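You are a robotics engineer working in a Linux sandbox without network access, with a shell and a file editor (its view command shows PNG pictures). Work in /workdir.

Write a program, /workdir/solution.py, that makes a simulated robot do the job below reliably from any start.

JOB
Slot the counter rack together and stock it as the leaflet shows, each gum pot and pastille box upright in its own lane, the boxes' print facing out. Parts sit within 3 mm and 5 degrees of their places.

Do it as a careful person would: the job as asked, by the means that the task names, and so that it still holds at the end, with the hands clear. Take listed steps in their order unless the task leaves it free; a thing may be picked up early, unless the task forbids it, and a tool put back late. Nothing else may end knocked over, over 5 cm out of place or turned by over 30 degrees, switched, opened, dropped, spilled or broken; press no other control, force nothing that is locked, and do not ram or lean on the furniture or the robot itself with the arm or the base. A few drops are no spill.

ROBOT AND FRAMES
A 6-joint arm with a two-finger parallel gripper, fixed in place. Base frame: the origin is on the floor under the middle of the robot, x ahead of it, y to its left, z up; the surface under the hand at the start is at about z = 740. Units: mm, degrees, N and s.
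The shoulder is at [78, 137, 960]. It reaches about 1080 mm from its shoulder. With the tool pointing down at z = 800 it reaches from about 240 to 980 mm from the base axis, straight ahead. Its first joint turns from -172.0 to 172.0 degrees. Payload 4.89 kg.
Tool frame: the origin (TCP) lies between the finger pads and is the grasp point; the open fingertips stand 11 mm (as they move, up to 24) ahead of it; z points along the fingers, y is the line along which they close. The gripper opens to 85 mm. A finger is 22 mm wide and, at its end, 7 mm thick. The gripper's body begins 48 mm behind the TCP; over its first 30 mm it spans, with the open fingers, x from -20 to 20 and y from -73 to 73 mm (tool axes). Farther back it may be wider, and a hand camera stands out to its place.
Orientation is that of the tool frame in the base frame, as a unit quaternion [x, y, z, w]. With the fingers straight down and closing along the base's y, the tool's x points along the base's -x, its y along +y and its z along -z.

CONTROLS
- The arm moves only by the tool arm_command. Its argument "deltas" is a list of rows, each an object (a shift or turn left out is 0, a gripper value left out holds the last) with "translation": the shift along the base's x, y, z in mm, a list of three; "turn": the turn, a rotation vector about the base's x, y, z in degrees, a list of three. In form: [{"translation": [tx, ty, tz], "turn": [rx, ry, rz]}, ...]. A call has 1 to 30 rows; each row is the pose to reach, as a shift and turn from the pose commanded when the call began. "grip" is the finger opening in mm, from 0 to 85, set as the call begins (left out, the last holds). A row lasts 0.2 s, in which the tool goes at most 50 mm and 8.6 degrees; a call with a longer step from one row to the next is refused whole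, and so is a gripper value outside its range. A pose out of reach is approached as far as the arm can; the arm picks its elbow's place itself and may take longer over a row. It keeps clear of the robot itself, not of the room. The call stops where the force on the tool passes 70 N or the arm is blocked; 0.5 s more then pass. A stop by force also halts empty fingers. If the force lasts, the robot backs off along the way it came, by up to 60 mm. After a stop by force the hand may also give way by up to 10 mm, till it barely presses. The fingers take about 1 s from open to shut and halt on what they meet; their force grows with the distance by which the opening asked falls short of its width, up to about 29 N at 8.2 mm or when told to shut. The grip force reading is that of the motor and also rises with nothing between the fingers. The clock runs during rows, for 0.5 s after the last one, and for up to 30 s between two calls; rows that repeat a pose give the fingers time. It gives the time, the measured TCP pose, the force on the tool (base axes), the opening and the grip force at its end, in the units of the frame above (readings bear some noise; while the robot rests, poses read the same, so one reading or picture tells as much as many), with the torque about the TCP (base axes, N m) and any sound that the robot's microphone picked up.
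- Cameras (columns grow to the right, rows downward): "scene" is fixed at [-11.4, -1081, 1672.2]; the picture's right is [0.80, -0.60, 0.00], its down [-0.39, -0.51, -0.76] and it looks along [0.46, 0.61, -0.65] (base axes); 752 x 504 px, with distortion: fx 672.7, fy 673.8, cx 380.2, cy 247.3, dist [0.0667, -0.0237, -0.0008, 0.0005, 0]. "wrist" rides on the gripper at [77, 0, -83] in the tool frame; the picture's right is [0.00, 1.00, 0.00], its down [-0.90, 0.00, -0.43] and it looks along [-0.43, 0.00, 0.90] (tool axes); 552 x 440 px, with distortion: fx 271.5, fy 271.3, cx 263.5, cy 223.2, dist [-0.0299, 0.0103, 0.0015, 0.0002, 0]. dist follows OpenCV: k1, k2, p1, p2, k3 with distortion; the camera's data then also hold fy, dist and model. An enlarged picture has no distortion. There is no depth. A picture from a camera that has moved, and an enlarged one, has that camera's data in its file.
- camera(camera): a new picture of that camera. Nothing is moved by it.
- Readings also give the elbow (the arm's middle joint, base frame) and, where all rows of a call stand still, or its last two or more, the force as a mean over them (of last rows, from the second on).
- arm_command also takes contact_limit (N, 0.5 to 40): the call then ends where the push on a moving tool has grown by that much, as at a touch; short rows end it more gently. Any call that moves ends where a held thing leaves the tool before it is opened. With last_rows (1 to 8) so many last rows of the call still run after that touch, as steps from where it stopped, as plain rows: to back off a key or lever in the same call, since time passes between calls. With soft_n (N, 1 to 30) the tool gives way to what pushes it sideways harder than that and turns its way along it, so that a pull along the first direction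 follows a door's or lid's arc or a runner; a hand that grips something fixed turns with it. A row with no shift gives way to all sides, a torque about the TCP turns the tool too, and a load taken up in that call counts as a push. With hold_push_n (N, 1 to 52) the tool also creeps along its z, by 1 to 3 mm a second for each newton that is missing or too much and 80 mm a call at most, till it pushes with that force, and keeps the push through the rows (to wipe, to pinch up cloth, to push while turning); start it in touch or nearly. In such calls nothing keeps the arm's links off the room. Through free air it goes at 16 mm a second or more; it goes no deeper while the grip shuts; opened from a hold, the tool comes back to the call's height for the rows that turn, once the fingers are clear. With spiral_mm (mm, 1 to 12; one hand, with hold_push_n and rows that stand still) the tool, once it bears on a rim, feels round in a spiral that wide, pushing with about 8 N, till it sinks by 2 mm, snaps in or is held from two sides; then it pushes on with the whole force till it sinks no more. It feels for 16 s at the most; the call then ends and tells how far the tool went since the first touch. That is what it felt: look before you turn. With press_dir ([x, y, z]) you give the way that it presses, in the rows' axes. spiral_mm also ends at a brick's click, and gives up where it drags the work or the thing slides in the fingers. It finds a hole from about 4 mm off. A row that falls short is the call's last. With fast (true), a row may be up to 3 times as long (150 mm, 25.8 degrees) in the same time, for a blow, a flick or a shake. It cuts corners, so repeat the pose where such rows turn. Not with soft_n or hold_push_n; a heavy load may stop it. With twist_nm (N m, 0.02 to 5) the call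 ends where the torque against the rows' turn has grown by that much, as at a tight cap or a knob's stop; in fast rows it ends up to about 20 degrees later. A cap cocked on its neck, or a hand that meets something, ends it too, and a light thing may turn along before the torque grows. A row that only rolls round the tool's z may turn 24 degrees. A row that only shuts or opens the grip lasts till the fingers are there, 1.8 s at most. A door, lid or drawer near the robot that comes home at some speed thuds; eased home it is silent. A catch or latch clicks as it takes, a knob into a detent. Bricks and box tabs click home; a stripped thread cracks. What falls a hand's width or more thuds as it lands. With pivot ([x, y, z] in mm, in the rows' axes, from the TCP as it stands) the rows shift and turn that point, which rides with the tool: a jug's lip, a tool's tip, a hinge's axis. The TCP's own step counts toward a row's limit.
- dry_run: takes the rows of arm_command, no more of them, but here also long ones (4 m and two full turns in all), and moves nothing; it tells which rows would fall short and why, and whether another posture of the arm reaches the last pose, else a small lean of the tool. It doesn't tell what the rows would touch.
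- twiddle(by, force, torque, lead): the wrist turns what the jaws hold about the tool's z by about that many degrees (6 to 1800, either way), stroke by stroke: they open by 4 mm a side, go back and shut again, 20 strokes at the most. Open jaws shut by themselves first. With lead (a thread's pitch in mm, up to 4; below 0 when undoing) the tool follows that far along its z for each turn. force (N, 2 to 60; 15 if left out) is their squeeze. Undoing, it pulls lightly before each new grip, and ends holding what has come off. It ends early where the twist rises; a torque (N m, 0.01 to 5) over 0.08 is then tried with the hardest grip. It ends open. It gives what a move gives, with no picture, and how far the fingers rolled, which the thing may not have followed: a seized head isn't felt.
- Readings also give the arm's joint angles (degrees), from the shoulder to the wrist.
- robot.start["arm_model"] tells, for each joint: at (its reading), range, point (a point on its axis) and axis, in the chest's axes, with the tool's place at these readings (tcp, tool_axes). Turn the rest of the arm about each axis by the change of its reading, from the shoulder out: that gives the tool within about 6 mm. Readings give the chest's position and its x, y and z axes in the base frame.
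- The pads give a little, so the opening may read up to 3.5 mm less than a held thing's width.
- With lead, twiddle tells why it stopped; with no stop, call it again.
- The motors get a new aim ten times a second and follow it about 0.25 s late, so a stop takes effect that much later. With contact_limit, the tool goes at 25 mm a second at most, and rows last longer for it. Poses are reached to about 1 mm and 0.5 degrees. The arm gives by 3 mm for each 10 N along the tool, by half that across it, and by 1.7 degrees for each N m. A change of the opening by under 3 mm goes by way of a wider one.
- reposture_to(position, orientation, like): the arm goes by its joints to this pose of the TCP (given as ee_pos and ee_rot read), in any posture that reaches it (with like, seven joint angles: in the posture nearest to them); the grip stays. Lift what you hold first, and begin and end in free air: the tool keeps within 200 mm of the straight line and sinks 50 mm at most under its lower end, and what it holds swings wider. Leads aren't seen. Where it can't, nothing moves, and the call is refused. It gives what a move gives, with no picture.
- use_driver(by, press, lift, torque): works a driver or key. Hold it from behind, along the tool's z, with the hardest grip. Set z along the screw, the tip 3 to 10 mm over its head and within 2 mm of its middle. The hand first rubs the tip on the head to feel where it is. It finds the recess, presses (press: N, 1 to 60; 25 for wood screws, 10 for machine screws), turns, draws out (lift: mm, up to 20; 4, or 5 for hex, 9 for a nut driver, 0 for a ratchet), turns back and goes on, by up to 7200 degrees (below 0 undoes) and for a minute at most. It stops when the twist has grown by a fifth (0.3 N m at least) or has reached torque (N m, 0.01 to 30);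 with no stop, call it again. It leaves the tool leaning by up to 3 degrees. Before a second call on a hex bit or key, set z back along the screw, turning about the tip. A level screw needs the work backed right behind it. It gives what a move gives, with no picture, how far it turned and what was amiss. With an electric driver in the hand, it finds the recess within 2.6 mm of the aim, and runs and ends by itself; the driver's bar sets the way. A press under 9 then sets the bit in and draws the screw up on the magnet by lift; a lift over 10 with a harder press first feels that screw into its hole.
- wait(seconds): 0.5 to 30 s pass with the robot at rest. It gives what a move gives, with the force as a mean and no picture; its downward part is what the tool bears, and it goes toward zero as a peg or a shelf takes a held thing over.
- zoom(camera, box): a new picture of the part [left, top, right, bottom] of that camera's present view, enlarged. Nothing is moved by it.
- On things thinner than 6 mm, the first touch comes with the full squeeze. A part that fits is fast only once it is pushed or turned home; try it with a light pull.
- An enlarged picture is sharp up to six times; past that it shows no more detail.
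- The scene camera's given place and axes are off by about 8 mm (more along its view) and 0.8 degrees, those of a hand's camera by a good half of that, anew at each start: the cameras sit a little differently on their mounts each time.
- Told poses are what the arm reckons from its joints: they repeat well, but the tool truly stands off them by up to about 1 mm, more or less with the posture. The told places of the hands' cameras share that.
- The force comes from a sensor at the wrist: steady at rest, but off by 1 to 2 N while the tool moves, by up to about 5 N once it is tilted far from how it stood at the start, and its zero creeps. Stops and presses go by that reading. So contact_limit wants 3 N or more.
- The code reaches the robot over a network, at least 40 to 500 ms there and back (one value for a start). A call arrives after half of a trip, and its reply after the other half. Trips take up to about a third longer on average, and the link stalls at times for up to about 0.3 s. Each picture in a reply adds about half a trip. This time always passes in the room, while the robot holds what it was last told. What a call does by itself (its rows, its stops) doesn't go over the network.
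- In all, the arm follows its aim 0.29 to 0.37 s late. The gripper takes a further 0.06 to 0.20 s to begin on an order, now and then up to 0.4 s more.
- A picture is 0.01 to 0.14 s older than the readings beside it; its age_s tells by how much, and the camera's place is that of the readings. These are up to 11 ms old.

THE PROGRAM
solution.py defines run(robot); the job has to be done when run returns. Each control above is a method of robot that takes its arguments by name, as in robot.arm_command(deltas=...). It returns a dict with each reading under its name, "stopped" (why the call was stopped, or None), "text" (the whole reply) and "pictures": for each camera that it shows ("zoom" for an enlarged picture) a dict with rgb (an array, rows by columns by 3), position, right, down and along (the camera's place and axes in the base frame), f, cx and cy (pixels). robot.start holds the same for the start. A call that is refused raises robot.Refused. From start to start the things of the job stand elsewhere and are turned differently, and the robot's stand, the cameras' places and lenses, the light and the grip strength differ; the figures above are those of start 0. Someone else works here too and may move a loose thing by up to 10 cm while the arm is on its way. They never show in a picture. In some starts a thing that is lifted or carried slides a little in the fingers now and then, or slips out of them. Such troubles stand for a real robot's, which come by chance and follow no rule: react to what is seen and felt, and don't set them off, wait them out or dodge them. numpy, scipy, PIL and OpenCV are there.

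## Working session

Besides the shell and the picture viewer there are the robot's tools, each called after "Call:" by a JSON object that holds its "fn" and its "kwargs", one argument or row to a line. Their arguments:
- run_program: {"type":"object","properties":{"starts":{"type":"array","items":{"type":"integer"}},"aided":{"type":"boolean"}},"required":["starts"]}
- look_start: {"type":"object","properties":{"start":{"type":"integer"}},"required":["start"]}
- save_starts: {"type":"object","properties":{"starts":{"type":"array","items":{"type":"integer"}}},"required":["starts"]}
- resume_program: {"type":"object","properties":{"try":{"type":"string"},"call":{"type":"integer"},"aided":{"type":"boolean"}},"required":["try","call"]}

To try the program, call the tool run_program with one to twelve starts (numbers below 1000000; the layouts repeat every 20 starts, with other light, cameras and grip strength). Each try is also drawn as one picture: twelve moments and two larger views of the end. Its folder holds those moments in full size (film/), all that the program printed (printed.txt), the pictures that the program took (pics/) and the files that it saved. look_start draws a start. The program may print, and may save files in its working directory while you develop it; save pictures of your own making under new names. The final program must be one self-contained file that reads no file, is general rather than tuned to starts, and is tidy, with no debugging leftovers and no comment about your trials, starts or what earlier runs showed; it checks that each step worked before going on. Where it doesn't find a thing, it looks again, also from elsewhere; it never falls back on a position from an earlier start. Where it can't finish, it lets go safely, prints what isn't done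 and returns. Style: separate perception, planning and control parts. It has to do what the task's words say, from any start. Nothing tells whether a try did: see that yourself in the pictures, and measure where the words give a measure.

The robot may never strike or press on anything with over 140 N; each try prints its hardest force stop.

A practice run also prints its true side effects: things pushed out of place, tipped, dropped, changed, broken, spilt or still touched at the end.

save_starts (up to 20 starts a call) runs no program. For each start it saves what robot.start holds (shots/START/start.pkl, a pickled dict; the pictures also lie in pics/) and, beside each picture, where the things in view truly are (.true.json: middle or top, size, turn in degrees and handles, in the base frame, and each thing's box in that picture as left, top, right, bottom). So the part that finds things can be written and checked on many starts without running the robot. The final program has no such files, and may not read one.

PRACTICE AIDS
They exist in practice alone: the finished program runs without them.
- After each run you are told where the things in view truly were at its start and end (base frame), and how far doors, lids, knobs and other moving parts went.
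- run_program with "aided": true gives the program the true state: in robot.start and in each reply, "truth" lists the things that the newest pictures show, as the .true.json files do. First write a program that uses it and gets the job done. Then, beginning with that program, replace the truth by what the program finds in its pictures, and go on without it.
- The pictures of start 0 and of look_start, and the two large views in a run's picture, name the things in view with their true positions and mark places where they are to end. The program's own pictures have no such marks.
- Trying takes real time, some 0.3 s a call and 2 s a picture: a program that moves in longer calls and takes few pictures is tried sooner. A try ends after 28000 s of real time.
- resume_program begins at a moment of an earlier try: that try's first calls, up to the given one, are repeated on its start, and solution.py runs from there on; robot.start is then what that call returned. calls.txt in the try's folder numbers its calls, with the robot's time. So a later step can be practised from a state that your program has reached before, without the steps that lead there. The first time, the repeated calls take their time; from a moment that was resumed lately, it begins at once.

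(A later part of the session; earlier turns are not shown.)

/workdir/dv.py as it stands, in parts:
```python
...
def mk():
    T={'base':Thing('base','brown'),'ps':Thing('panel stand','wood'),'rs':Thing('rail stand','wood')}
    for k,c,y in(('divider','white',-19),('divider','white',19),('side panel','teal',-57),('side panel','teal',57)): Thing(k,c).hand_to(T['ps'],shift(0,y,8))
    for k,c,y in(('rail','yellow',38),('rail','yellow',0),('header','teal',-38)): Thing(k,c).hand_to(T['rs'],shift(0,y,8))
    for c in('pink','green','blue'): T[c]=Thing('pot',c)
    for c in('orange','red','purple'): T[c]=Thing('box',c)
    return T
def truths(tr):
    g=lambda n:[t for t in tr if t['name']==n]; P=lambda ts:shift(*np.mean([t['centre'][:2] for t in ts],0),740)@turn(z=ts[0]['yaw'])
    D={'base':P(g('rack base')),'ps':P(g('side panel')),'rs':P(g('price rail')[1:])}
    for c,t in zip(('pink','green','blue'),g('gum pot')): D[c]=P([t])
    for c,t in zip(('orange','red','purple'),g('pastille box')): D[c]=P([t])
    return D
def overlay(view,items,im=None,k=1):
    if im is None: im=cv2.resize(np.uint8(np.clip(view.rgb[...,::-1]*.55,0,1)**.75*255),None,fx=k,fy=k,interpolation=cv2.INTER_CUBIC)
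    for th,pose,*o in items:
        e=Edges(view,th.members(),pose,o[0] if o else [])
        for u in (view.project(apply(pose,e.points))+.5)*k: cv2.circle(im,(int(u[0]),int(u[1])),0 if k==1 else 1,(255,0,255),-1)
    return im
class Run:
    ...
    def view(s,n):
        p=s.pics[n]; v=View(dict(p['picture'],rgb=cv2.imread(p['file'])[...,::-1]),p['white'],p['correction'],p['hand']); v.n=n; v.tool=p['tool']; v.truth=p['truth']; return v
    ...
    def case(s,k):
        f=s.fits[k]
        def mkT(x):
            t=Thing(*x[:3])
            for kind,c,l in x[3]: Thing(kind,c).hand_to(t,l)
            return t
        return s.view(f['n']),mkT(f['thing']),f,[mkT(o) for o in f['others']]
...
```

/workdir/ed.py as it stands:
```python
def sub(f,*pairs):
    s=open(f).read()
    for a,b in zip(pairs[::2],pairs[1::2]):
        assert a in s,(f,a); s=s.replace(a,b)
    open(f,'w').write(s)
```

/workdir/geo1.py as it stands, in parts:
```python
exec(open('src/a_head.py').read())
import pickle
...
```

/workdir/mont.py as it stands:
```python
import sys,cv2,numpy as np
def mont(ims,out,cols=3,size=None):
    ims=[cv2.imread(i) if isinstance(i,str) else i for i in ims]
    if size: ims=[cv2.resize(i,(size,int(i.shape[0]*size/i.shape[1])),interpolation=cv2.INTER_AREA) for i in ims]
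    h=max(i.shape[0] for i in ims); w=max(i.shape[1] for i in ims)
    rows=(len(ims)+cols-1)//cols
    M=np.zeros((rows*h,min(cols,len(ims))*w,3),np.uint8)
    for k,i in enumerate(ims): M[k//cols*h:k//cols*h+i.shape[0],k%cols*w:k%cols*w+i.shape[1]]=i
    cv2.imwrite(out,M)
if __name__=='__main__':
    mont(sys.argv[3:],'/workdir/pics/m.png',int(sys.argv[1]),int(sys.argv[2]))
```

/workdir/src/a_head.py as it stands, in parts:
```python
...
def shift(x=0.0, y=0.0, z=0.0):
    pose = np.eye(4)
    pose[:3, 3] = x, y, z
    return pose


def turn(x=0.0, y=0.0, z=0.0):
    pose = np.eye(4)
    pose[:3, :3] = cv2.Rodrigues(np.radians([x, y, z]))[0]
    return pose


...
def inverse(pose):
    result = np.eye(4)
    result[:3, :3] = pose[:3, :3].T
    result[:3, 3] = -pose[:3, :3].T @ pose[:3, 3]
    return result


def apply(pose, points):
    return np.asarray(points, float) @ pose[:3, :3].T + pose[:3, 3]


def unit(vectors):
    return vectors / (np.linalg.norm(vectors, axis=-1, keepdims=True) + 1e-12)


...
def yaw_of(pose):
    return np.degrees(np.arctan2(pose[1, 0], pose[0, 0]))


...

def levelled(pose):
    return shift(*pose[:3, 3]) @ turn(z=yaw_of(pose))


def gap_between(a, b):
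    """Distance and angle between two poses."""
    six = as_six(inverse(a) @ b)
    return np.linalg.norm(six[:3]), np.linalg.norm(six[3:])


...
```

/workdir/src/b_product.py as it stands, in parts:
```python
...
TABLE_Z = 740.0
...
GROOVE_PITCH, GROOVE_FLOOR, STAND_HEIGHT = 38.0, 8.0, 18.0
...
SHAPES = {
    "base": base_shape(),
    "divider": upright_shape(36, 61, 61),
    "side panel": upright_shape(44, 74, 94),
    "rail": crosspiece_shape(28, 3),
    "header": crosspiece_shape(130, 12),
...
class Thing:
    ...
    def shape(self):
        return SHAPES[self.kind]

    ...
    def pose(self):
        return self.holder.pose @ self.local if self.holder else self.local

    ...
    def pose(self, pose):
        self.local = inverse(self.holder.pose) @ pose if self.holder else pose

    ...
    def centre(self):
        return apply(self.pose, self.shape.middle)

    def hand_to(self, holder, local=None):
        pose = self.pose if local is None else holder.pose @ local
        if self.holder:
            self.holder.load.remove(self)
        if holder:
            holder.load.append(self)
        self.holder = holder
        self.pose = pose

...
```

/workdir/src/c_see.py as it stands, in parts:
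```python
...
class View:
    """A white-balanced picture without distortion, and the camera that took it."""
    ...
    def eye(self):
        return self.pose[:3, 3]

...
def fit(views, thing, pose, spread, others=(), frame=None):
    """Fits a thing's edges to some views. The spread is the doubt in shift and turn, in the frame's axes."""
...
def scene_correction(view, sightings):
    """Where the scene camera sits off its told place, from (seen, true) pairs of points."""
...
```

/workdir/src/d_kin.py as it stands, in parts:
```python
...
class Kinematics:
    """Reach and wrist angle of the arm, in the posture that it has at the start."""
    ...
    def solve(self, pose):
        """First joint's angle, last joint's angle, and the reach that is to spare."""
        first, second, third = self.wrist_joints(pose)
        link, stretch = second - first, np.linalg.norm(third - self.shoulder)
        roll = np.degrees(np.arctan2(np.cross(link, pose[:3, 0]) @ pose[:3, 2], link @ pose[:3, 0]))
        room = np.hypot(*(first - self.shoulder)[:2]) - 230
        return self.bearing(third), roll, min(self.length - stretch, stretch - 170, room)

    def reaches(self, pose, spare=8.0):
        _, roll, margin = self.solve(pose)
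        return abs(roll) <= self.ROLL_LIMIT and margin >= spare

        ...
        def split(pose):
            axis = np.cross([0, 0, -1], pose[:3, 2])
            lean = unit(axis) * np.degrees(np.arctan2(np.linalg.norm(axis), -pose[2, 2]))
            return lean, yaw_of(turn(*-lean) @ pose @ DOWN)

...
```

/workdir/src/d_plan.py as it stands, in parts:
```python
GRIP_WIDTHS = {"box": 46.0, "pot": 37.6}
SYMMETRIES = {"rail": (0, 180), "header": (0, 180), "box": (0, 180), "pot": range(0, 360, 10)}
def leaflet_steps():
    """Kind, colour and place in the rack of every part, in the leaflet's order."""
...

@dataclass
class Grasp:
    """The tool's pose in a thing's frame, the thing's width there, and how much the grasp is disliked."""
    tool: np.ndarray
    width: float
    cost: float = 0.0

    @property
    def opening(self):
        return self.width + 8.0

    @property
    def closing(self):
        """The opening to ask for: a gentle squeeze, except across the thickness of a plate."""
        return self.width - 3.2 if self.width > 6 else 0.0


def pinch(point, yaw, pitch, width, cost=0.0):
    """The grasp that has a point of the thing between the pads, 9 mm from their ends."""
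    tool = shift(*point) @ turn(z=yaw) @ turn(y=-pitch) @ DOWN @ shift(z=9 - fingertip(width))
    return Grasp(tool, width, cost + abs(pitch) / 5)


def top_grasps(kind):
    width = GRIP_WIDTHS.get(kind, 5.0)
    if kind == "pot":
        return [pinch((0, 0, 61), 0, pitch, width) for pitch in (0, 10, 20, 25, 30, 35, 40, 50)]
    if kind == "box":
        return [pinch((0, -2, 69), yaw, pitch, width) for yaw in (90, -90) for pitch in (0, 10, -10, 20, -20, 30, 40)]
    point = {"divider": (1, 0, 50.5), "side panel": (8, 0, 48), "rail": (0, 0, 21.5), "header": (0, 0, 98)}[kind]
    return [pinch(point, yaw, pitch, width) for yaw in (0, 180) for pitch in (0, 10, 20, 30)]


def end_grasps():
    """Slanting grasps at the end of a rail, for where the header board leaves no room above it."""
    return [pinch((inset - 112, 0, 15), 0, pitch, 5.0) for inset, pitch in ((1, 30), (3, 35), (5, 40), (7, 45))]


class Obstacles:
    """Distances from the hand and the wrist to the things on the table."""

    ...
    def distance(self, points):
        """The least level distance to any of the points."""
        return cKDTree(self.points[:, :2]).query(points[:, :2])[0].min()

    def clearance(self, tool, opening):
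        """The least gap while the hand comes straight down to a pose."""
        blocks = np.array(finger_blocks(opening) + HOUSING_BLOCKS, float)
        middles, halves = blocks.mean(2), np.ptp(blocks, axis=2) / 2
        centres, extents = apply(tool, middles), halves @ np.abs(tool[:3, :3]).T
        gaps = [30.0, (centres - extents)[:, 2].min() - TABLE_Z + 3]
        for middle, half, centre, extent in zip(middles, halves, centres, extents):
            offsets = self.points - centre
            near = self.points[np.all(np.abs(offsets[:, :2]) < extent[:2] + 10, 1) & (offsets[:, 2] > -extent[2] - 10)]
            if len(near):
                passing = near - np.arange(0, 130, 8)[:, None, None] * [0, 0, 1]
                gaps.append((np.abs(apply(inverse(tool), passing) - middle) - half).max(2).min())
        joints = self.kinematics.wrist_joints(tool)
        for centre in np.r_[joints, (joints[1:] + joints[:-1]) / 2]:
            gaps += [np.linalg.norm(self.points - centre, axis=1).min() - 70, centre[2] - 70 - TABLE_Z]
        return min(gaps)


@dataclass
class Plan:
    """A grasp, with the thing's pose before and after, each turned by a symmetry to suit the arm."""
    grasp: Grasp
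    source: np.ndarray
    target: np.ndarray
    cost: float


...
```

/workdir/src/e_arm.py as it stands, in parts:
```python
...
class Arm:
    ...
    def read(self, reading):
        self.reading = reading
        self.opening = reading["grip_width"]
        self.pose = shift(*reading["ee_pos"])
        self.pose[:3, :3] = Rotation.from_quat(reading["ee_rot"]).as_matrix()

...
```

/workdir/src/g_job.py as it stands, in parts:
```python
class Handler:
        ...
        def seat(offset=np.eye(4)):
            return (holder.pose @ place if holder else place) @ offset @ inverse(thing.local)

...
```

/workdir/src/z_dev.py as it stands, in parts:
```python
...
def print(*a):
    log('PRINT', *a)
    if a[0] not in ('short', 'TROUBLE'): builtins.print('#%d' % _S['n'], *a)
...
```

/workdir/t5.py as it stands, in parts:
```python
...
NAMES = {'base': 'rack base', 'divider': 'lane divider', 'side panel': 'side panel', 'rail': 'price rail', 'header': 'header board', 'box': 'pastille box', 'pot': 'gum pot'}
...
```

View /workdir/pics/m.png

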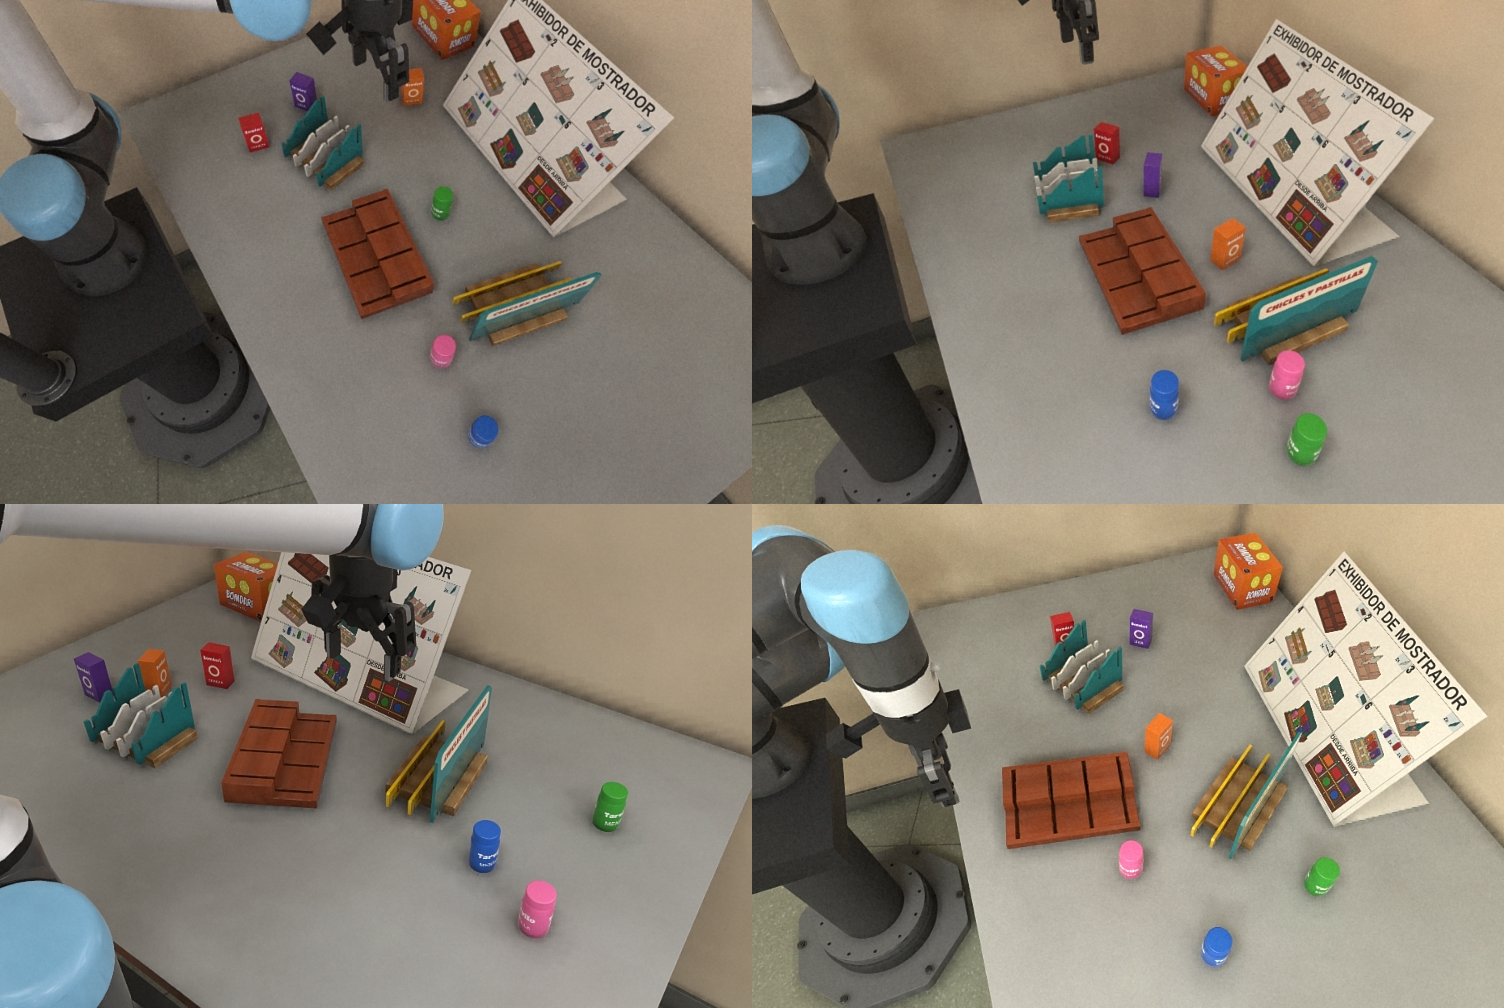

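```bash
cd /workdir && time python3 t5.py 015_start1 015_start8 012_start3 013_start6 2>&1 | cut -c1-150
```

```text
015_start1
25 divi b0.98 a[-0.8 -0.2]0.83 [ 1.  -0.2 -0.2] p-0.2 e0.87 c0.99 | [ 1.  -0.2 -0.2] p-0.2 e0.87 c0.99
43 divi b0.88 a[ 0.  -0.3]0.86 [ 0.9 -0.2  0. ] p-0.3 e0.86 c0.98 | [ 0.9 -0.2  0. ] p-0.3 e0.86 c0.98
61 side b0.85 a[-1.1 -0.5]0.72 [ 0.6 -0.2 -0.2] p0.0 e0.85 c0.95 | [ 0.6 -0.2 -0.2] p0.0 e0.85 c0.95
79 side b0.89 a[-0.3 -0.4]0.80 [ 0.9  0.2 -0. ] p-0.2 e0.92 c0.96 | [ 0.9  0.2 -0. ] p-0.2 e0.91 c0.96
97 rail b0.88 a[-1.2 -0.6]0.75 [-0.1  0.1 -0. ] p-0.6 e0.80 c0.92 | [-0.1  0.1 -0. ] p-0.6 e0.79 c0.91
131 rail b0.61 a[-1.1 -0.8]0.65 [-1.1  0.2 -0.8] p-0.4 e0.80 c0.94 | [-1.3  0.2 -0.8] p-0.4 e0.79 c0.95
156 head b0.69 a[-0.2  0.8]0.68 [4.  0.8 2.7] p-0.1 e0.62 c0.50 | [4.1 0.8 2.6] p-0.0 e0.62 c0.50
015_start8
25 divi b0.98 a[0.7 0.2]0.97 [-0.3 -0.2  0.3] p-0.4 e0.79 c0.98 | [-0.3 -0.2  0.3] p-0.3 e0.79 c0.98
43 divi b0.90 a[1.2 0.5]0.92 [ 0.2 -0.5 -0.6] p-0.2 e0.79 c0.98 | [ 0.2 -0.5 -0.6] p-0.2 e0.79 c0.98
61 side b0.86 a[1.  0.5]0.88 [-0.1 -0.5 -0.2] p-0.2 e0.83 c0.95 | [-0.1 -0.4 -0.2] p-0.2 e0.84 c0.95
79 side b0.87 a[1.3 0.5]0.84 [ 0.1 -1.  -0.8] p-0.3 e0.82 c0.93 | [-0.  -1.  -0.9] p-0.4 e0.83 c0.93
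109 rail b0.84 a[0.8 0.4]0.73 [-0.4 -0.5 -0.5] p0.3 e0.83 c0.91 | [-0.4 -0.5 -0.5] p0.3 e0.83 c0.91
142 rail b0.73 a[0.8 1.3]0.63 [-0.2  0.2 -2.2] p-0.4 e0.84 c0.94 | [-0.2  0.2 -2.2] p-0.4 e0.84 c0.94
158 head b0.81 a[0.5 0.9]0.67 [-0.9 -0.  -3.5] p-0.2 e0.86 c0.84 | [-0.9 -0.  -3.5] p-0.2 e0.86 c0.84
012_start3
27 divi b0.96 a[ 0.  -1.3]0.94 [ 0.6 -0.1 -0.2] p-0.1 e0.95 c0.70 | [ 0.6 -0.1 -0.2] p-0.1 e0.94 c0.70
45 divi b0.95 a[ 0.2 -1.3]0.88 [0.2 0.3 0.9] p0.0 e0.94 c0.75 | [0.2 0.3 0.9] p0.0 e0.93 c0.75
63 side b0.87 a[-0.1 -1.7]0.62 [-0.5  0.  -0.8] p-0.2 e0.87 c0.92 | [-0.6  0.  -0.8] p-0.1 e0.86 c0.92
84 side b0.91 a[ 0.3 -1.2]0.83 [-0.1  0.3  0.2] p-0.0 e0.91 c0.87 | [-0.1  0.3  0.2] p-0.0 e0.91 c0.87
102 rail b0.75 a[-0.  -1.3]0.69 [-0.2 -0.5  0.2] p-0.4 e0.85 c0.89 | [-0.2 -0.5  0.2] p-0.4 e0.85 c0.89
133 rail b0.65 a[ 0.  -0.3]0.60 [-2.5  0.5  4.9] p-0.3 e0.73 c0.91 | [-2.7  0.5  5.2] p-0.0 e0.75 c0.91
149 head b0.75 a[ 0.1 -0.3]0.75 [ 2.9 -0.1  5. ] p-0.8 e0.69 c0.32 | [ 2.9 -0.1  5. ] p-0.8 e0.69 c0.32
269 pot b0.69 a[-0.3 -1.1]0.51 [ 0.5  0.3 -5.4] p-2.4 e0.63 c0.78 | [ 0.5  0.3 -5.5] p-2.4 e0.65 c0.79
286 pot b0.65 a[-0.4 -1.3]0.61 [ 0.6 -0.  -6. ] p-2.2 e0.68 c0.72 | [ 0.6 -0.  -6. ] p-2.2 e0.68 c0.71
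303 pot b0.69 a[-0.  -1.1]0.64 [-0.2 -0.2 -2.5] p-1.6 e0.55 c0.68 | [-0.1 -0.2 -2.5] p-1.6 e0.55 c0.68
013_start6
28 divi b0.96 a[-1.1  0.2]0.93 [-0.2 -0.1 -0.1] p-0.1 e0.90 c0.99 | [-0.2 -0.1 -0.1] p-0.1 e0.90 c0.99
47 divi b0.84 a[-1.4  0.5]0.92 [ 0.6  0.4 -0. ] p0.0 e0.88 c1.00 | [ 0.6  0.4 -0. ] p0.0 e0.88 c1.00
69 side b0.89 a[-1.4  0.7]0.81 [-0.3  0.3 -0.8] p-0.3 e0.88 c0.95 | [-0.3  0.3 -0.8] p-0.3 e0.87 c0.95
88 side b0.83 a[-1.7  0.3]0.87 [ 0.2 -0.  -0.3] p-0.2 e0.71 c0.94 | [ 0.2 -0.  -0.4] p-0.2 e0.73 c0.94
109 rail b0.76 a[-1.9  0.9]0.82 [-0.9  0.6 -0.7] p0.2 e0.96 c0.92 | [-0.9  0.6 -0.7] p0.2 e0.96 c0.92
153 rail b0.60 a[-0.9  0.9]0.60 [ 1.5  0.3 -1.1] p0.4 e0.94 c0.88 | [ 1.5  0.3 -1.1] p0.3 e0.94 c0.88
169 head b0.72 a[-0.8  1.2]0.73 [-0.3 -0.2 -0.7] p-0.3 e0.88 c0.88 | [-0.3 -0.2 -0.7] p-0.3 e0.89 c0.88
186 box b0.67 a[-0.7  0.1]0.68 [-0.7  0.6  1.3] p0.0 e0.90 c0.96 | [-0.7  0.6  1.2] p0.0 e0.91 c0.96
202 box b0.64 a[-0.9  0.4]0.64 [-0.3  0.   0.7] p0.0 e0.94 c0.99 | [-0.4  0.   0.7] p0.0 e0.94 c0.99
219 box b0.70 a[-1.4  0.4]0.57 [-0.6 -0.3 -0.4] p-0.0 e0.82 c0.95 | [-0.6 -0.4 -0.5] p-0.0 e0.82 c0.96
236 pot b0.70 a[-1.3  0.5]0.65 [-0.7  0.1 -0.9] p-1.5 e0.73 c0.89 | [-0.6  0.  -1. ] p-1.4 e0.71 c0.89
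254 pot b0.63 a[-1.4  0.6]0.59 [-0.8  0.2 -1.3] p-1.2 e0.63 c0.84 | [-0.8  0.2 -1.2] p-1.1 e0.62 c0.85
271 pot b0.65 a[-1.6  0.8]0.49 [ 0.7 -0.6 -1.9] p1.0 e0.66 c0.84 | [  3.9  -1.  -12.5] p-2.9 e0.52 c0.80
real	0m20.539s
user	0m36.112s
sys	0m2.985s
```

```bash
cd /workdir && cat > t6.py <<'E'
exec(open('t5.py').read().split('def one')[0])
ims=[]
for name,n in (('015_start1',156),('015_start8',158),('012_start3',133)):
    R=Run(name)
    j=json.load(open(R.dir+'/pics/000_scene.json')); v0=View(dict(j,rgb=cv2.imread(R.dir+'/pics/000_scene.png')),np.ones(3),np.eye(4))
    first={}; last={}
    for f in R.fits:
        key=f['thing'][:2]; c=apply(f['result'],SHAPES[key[0]].middle)
        if f['n']==0: first[key]=c
        elif 'spread' in f and key not in last and key in first: last[key]=apply(f['pose'],SHAPES[key[0]].middle)
    C=scene_correction(v0,[(first[k],last[k]) for k in last])
    k=next(k for k,f in enumerate(R.fits) if f['n']==n)
    w,t,f,_=R.case(k); _,base,fb,others=R.case(k+1)
    others=[o for o in others if gap_between(o.pose,f['result'])[0]>15]
    R.pics[n+1]['correction']=C; s=R.view(n+1)
    b=fit([w],base,base.pose,(.6,.6,.1,.05,.05,.2),others+[t]); base.pose=b.pose
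    a=fit([s],base,base.pose,(1.5,1.5,.05,.02,.02,.02),others+[t]); s.pose=base.pose@inverse(a.pose)@s.pose
    g=fit([w,s],t,t.pose,(2.5,.3,8,.05,2.5,.2),others+[base]+base.load,w.tool@shift(z=15))
    for v in (w,s): ims.append(overlay(v,[(t,g.pose,others+[base]+base.load),(base,base.pose,others+[t])]))
    print(name,t.centre,apply(g.pose,t.shape.middle),[ (x['centre'],x['tilt']) for x in w.truth if x['name']==NAMES[t.kind]], s.eye)
mont(ims[::2]+ims[1::2],'pics/m.png',3,650)
E
python3 t6.py
```

```text
015_start1 [574.93 279.81 936.05] [578.01 281.72 933.3 ] [([575.0, 279.0, 937.0], 0)] [ -50.92 -413.71 1474.49]
015_start8 [ 654.7  -181.54  936.51] [ 653.08 -182.09  939.47] [([654.0, -182.0, 936.0], 0)] [  30.34 -886.36 1883.74]
012_start3 [ 498.55 -128.74  822.74] [ 498.71 -131.61  818.06] [([553.0, -123.0, 797.0], 0), ([499.0, -129.0, 823.0], 0)] [ 334.77  376.02 1689.54]
```

View /workdir/pics/m.png

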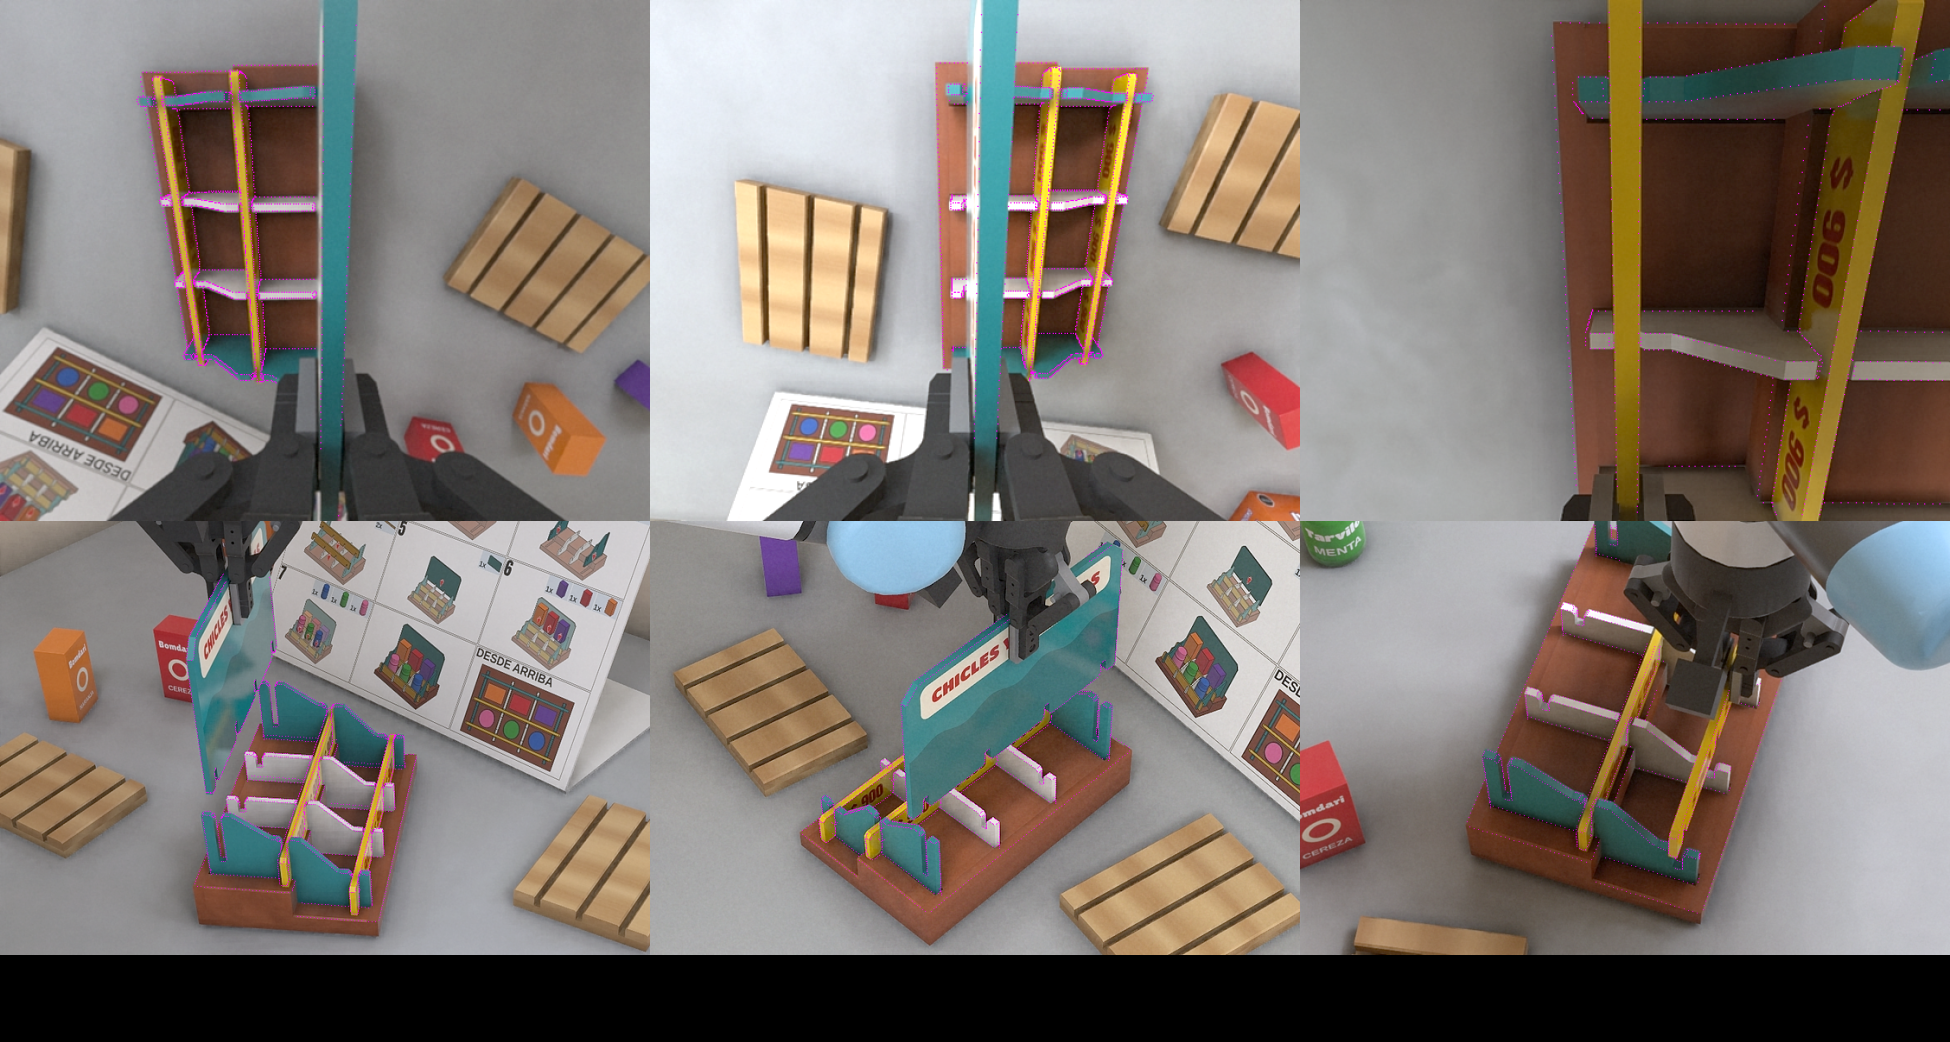

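```bash
cd /workdir
python3 - <<'E'
from ed import sub
sub('src/a_head.py','''def levelled(pose):
    return shift(*pose[:3, 3]) @ turn(z=yaw_of(pose))
''','''def levelled(pose):
    """The pose turned so that the axis nearest to the vertical is vertical."""
    steepest = pose[:3, np.abs(pose[2, :3]).argmax()]
    axis = np.cross(steepest * np.sign(steepest[2]), [0, 0, 1])
    result = turn(*unit(axis) * np.degrees(np.arcsin(np.linalg.norm(axis)))) @ pose
    result[:3, 3] = pose[:3, 3]
    return result
''')
sub('src/b_product.py','''    def hand_to(self, holder, local=None):
        pose = self.pose if local is None else holder.pose @ local
''','''    @property
    def corners(self):
        return np.concatenate([apply(t.pose, t.shape.vertices) for t in [self, *self.load]])

    def hand_to(self, holder, local=None):
        pose = self.pose if local is None else holder.pose @ local
''')
s=open('src/d_plan.py').read()
i=s.index('@dataclass\nclass Plan')
s=s[:i]+'''@dataclass
class Move:
    """One grasp that takes a thing to a target in a holder or, with no holder, on the table.

    Source and target are the thing's poses, each turned by one of its symmetries to suit the arm.
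    """
    thing: Thing
    grasp: Grasp
    source: np.ndarray
    holder: Thing
    target: np.ndarray
    cost: float


class Planner:
    """Works out the moves for the things as they stand now."""

    def __init__(self, things, kinematics):
        self.things, self.kinematics = things, kinematics
        self.base = next(t for t in things if t.kind == "base")
        self.stands = [t for t in things if t.kind.endswith("stand")]

    def obstacles(self, *without):
        return Obstacles([t for t in self.things if t not in without], self.kinematics)

    def next_move(self, thing, place):
        """The move that brings a thing to its place in the rack, or one that prepares for it; or None."""
        move = self.transfer(thing, top_grasps(thing.kind), [(self.base, self.base.pose @ place)])
        if not move and thing.kind in GRIP_WIDTHS:
            move = self.transfer(thing, top_grasps(thing.kind), self.table_places(thing))
        if not move and thing.kind == "rail":
            header = next(t for t in self.things if t.kind == "header")
            move = (self.transfer(thing, end_grasps(), self.grooves(thing, [thing.holder]))
                    or self.transfer(header, top_grasps("header"),
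                                     self.grooves(header, [s for s in self.stands if s is not thing.holder])))
        return move

    def transfer(self, thing, grasps, targets):
        """The best move to the first of the (holder, pose) targets that one grasp can serve, or None."""
        obstacles = self.obstacles(thing)

        def best_turn(pose, grasp):
            turned = [pose @ turn(z=angle) for angle in SYMMETRIES.get(thing.kind, (0,))]
            return min(((obstacles.cost(p @ grasp.tool, grasp.opening), p) for p in turned), key=lambda o: o[0])

        grasps, takes, best = sorted(grasps, key=lambda g: g.cost), {}, None
        for holder, target in targets:
            for number, grasp in enumerate(grasps):
                if best and best.cost <= grasp.cost:
                    break
                if number not in takes:
                    takes[number] = best_turn(thing.pose, grasp)
                take, source = takes[number]
                if take < np.inf:
                    put, turned = best_turn(target, grasp)
                    if grasp.cost + take + put < (best.cost if best else np.inf):
                        best = Move(thing, grasp, source, holder, turned, grasp.cost + take + put)
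            if best:
                break
        return best

    def grooves(self, plate, stands):
        """Places in the stands where a plate can stand and be gripped from above, roomiest first."""
        places = []
        for stand in stands:
            around = self.obstacles(plate, stand)
            count = round(2 * stand.shape.high[1] / GROOVE_PITCH)
            for y in (np.arange(count) - (count - 1) / 2) * GROOVE_PITCH:
                for x in (0, -20, 20):
                    pose = stand.pose @ shift(x, y, GROOVE_FLOOR)
                    room = around.distance(apply(pose, plate.shape.points))
                    if room > 8 and any(around.clearance(pose @ g.tool, g.opening) > 2
                                        for g in top_grasps(plate.kind) if not g.cost):
                        places.append((abs(x) - min(room, 50), stand, pose))
        return [place[1:] for place in sorted(places, key=lambda p: p[0])]

    def table_places(self, thing):
        """Empty places on the table among the things, best first."""
        points = self.obstacles(thing).points[1:, :2]
        hull = cv2.convexHull(np.float32(np.r_[points, [thing.centre[:2]]]))
        spots = np.mgrid[-500:501:25, -700:701:25].reshape(2, -1).T + self.base.pose[:2, 3]
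        room = cKDTree(points).query(spots)[0]
        reach = np.linalg.norm(spots - self.kinematics.shoulder[:2], axis=1)
        inside = np.array([cv2.pointPolygonTest(hull, tuple(spot), True) for spot in spots])
        dislike = np.linalg.norm(spots - thing.centre[:2], axis=1) - 4 * np.minimum(room, 130)
        usable = np.flatnonzero((inside > -30) & (room > 70) & (reach > 430) & (reach < 800))
        return [(None, shift(*spots[k], TABLE_Z) @ turn(z=yaw_of(self.base.pose)))
                for k in usable[np.argsort(dislike[usable])][:12]]

'''
s=s.replace("return self.width + 8.0","return self.width + 4.5")
s=s.replace('''        return min(gaps)
''','''        return min(gaps)

    def cost(self, tool, opening):
        """How awkward it is to bring the hand down to a pose; infinite where it cannot be done."""
        kinematics = self.kinematics
        outward = tool[:2, 2] @ unit(tool[:2, 3] - kinematics.shoulder[:2])
        if outward < -0.2 or not (kinematics.reaches(tool) and kinematics.reaches(shift(z=45) @ tool)):
            return np.inf
        gap = self.clearance(tool, opening)
        return max(0.0, 6 - gap) ** 2 / 5 + abs(kinematics.solve(tool)[1]) / 150 if gap > 0.5 else np.inf
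''')
open('src/d_plan.py','w').write(s)
E
cat > t4.py <<'E'
from dv import *
from multiprocessing import Pool
def world(k):
    st=pickle.load(open(f'shots/{k}/start.pkl','rb')); K=Kinematics(st)
    tr=json.load(open(f'shots/{k}/pics/000_scene.true.json')); tr=tr if isinstance(tr,list) else tr['things']
    T=mk(); D=truths(tr)
    for n in T:
        if n in D: T[n].pose=D[n]
    parts=T['ps'].load+T['rs'].load+[t for t in T.values() if t.kind in GRIP_WIDTHS]
    return K,T,parts,parts+[T['base'],T['ps'],T['rs']]
def one(k):
    K,T,parts,allt=world(k); base=T['base']; out=[]; t0=time.time()
    for kind,c,place in leaflet_steps():
        t=next(t for t in parts if (t.kind,t.colour)==(kind,c) and t.holder is not base)
        for _ in range(3):
            m=Planner(allt,K).next_move(t,place)
            if not m: out.append(kind[0]+'--'); t.hand_to(base,place); break
            out.append(f'{m.thing.kind[0]}{m.grasp.cost*5:.0f}/{m.cost-m.grasp.cost:.0f}'+('' if m.holder is base else '>'+(m.holder.kind[0].upper() if m.holder else 'T')))
            m.thing.hand_to(m.holder); m.thing.pose=m.target
            if m.holder is base: break
    return f'{k} {time.time()-t0:.0f}s '+' '.join(out)
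if __name__=='__main__': print('\n'.join(Pool(2).map(one,range(20))))
E
python3 t4.py
```

```text
0 2s d0/4 d0/4 s0/2 s0/2 r0/1 r30/9>R r0/1 h0/1 b0/1 b0/2 b0/2 p0/2 p0/1 p0/3
1 2s d0/4 d0/3 s0/2 s0/2 r0/0 r30/6>R r0/0 h0/0 b0/1 b0/2 b0/2 p0/2 p0/1 p0/3
2 2s d0/4 d0/4 s0/2 s0/2 r0/1 r30/6>R r0/1 h0/1 b0/1 b0/2 b0/2 p0/2 p10/1 p20/5
3 2s d0/4 d0/4 s0/1 s0/1 r0/1 r30/7>R r0/1 h0/1 b0/1 b0/2 b0/2 p0/2 p0/0 p0/2
4 2s d0/4 d0/4 s0/2 s0/2 r0/1 r30/7>R r0/1 h0/1 b0/2 b0/2 b0/2 p0/2 p20/1 p0/2
5 2s d0/4 d0/3 s0/1 s0/1 r0/0 r30/6>R r0/0 h0/0 b0/2 b0/2 b0/2 p10/2 p0/1 p25/1
6 3s d0/4 d0/4 s0/2 s0/2 r0/1 h0/1>P r0/1 h0/1 b0/2 b0/2 b0/2 p0/4 p0/1 p0/3
7 2s d0/3 d0/3 s0/1 s0/1 r0/1 h0/0>P r0/1 h0/1 b0/1 b0/2 b0/2 p0/2 p0/0 p0/3
8 2s d0/4 d0/4 s0/1 s0/1 r0/0 r30/8>R r0/0 h0/0 b0/1 b0/2 b0/2 p0/3 p0/1 p0/1
9 1s d0/3 d0/3 s0/1 s0/1 r0/1 r30/6>R r0/1 h0/1 b0/1 b0/2 b0/2 p0/2 p0/0 p20/1
10 2s d0/3 d0/4 s10/2 s0/1 r0/1 h0/0>P r0/1 h0/0 b0/1 b0/2 b0/2 p0/3 p40/0 p20/1
11 2s d0/3 d0/3 s0/2 s0/1 r0/1 r30/7>R r0/1 h10/1 b0/1 b0/2 b0/2 p0/3 p10/1 p10/2
12 2s d0/3 d0/3 s0/1 s0/1 r0/1 h0/0>P r0/1 h0/0 b0/1 b0/2 b0/2 p0/2 p0/0 p0/2
13 2s d0/4 d0/4 s0/2 s0/2 r0/0 r30/6>R r0/0 h0/0 b0/2 b0/2 b0/2 p0/2 p0/1 p0/2
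14 3s d0/4 d0/4 s0/2 s0/2 r0/1 h0/1>P r0/1 h0/1 b0/2 b0/2 b0/2 p0/3 p0/1 p0/2
15 2s d0/4 d0/4 s0/2 s0/2 r0/1 r30/7>R r0/1 h0/1 b0/2 b0/2 b0/2 p0/2 p0/1 p0/3
16 2s d0/4 d0/4 s0/1 s0/1 r0/1 r30/7>R r0/1 h0/1 b0/2 b0/2 b0/2 p0/2 p0/0 p0/2
17 2s d0/4 d0/3 s0/2 s0/1 r0/1 h0/1>P r0/1 h0/0 b0/1 b0/2 b0/2 p0/3 p0/1 p10/2
18 2s d0/3 d0/3 s0/2 s0/1 r0/1 r30/7>R r0/1 h0/1 b0/1 b0/2 b0/2 p0/2 p0/1 p0/1
19 3s d0/3 d0/3 s0/1 s0/1 r0/1 r30/7>R r0/1 h0/1 b0/2 b0/2 b0/2 p0/3 p0/1 p0/3
```

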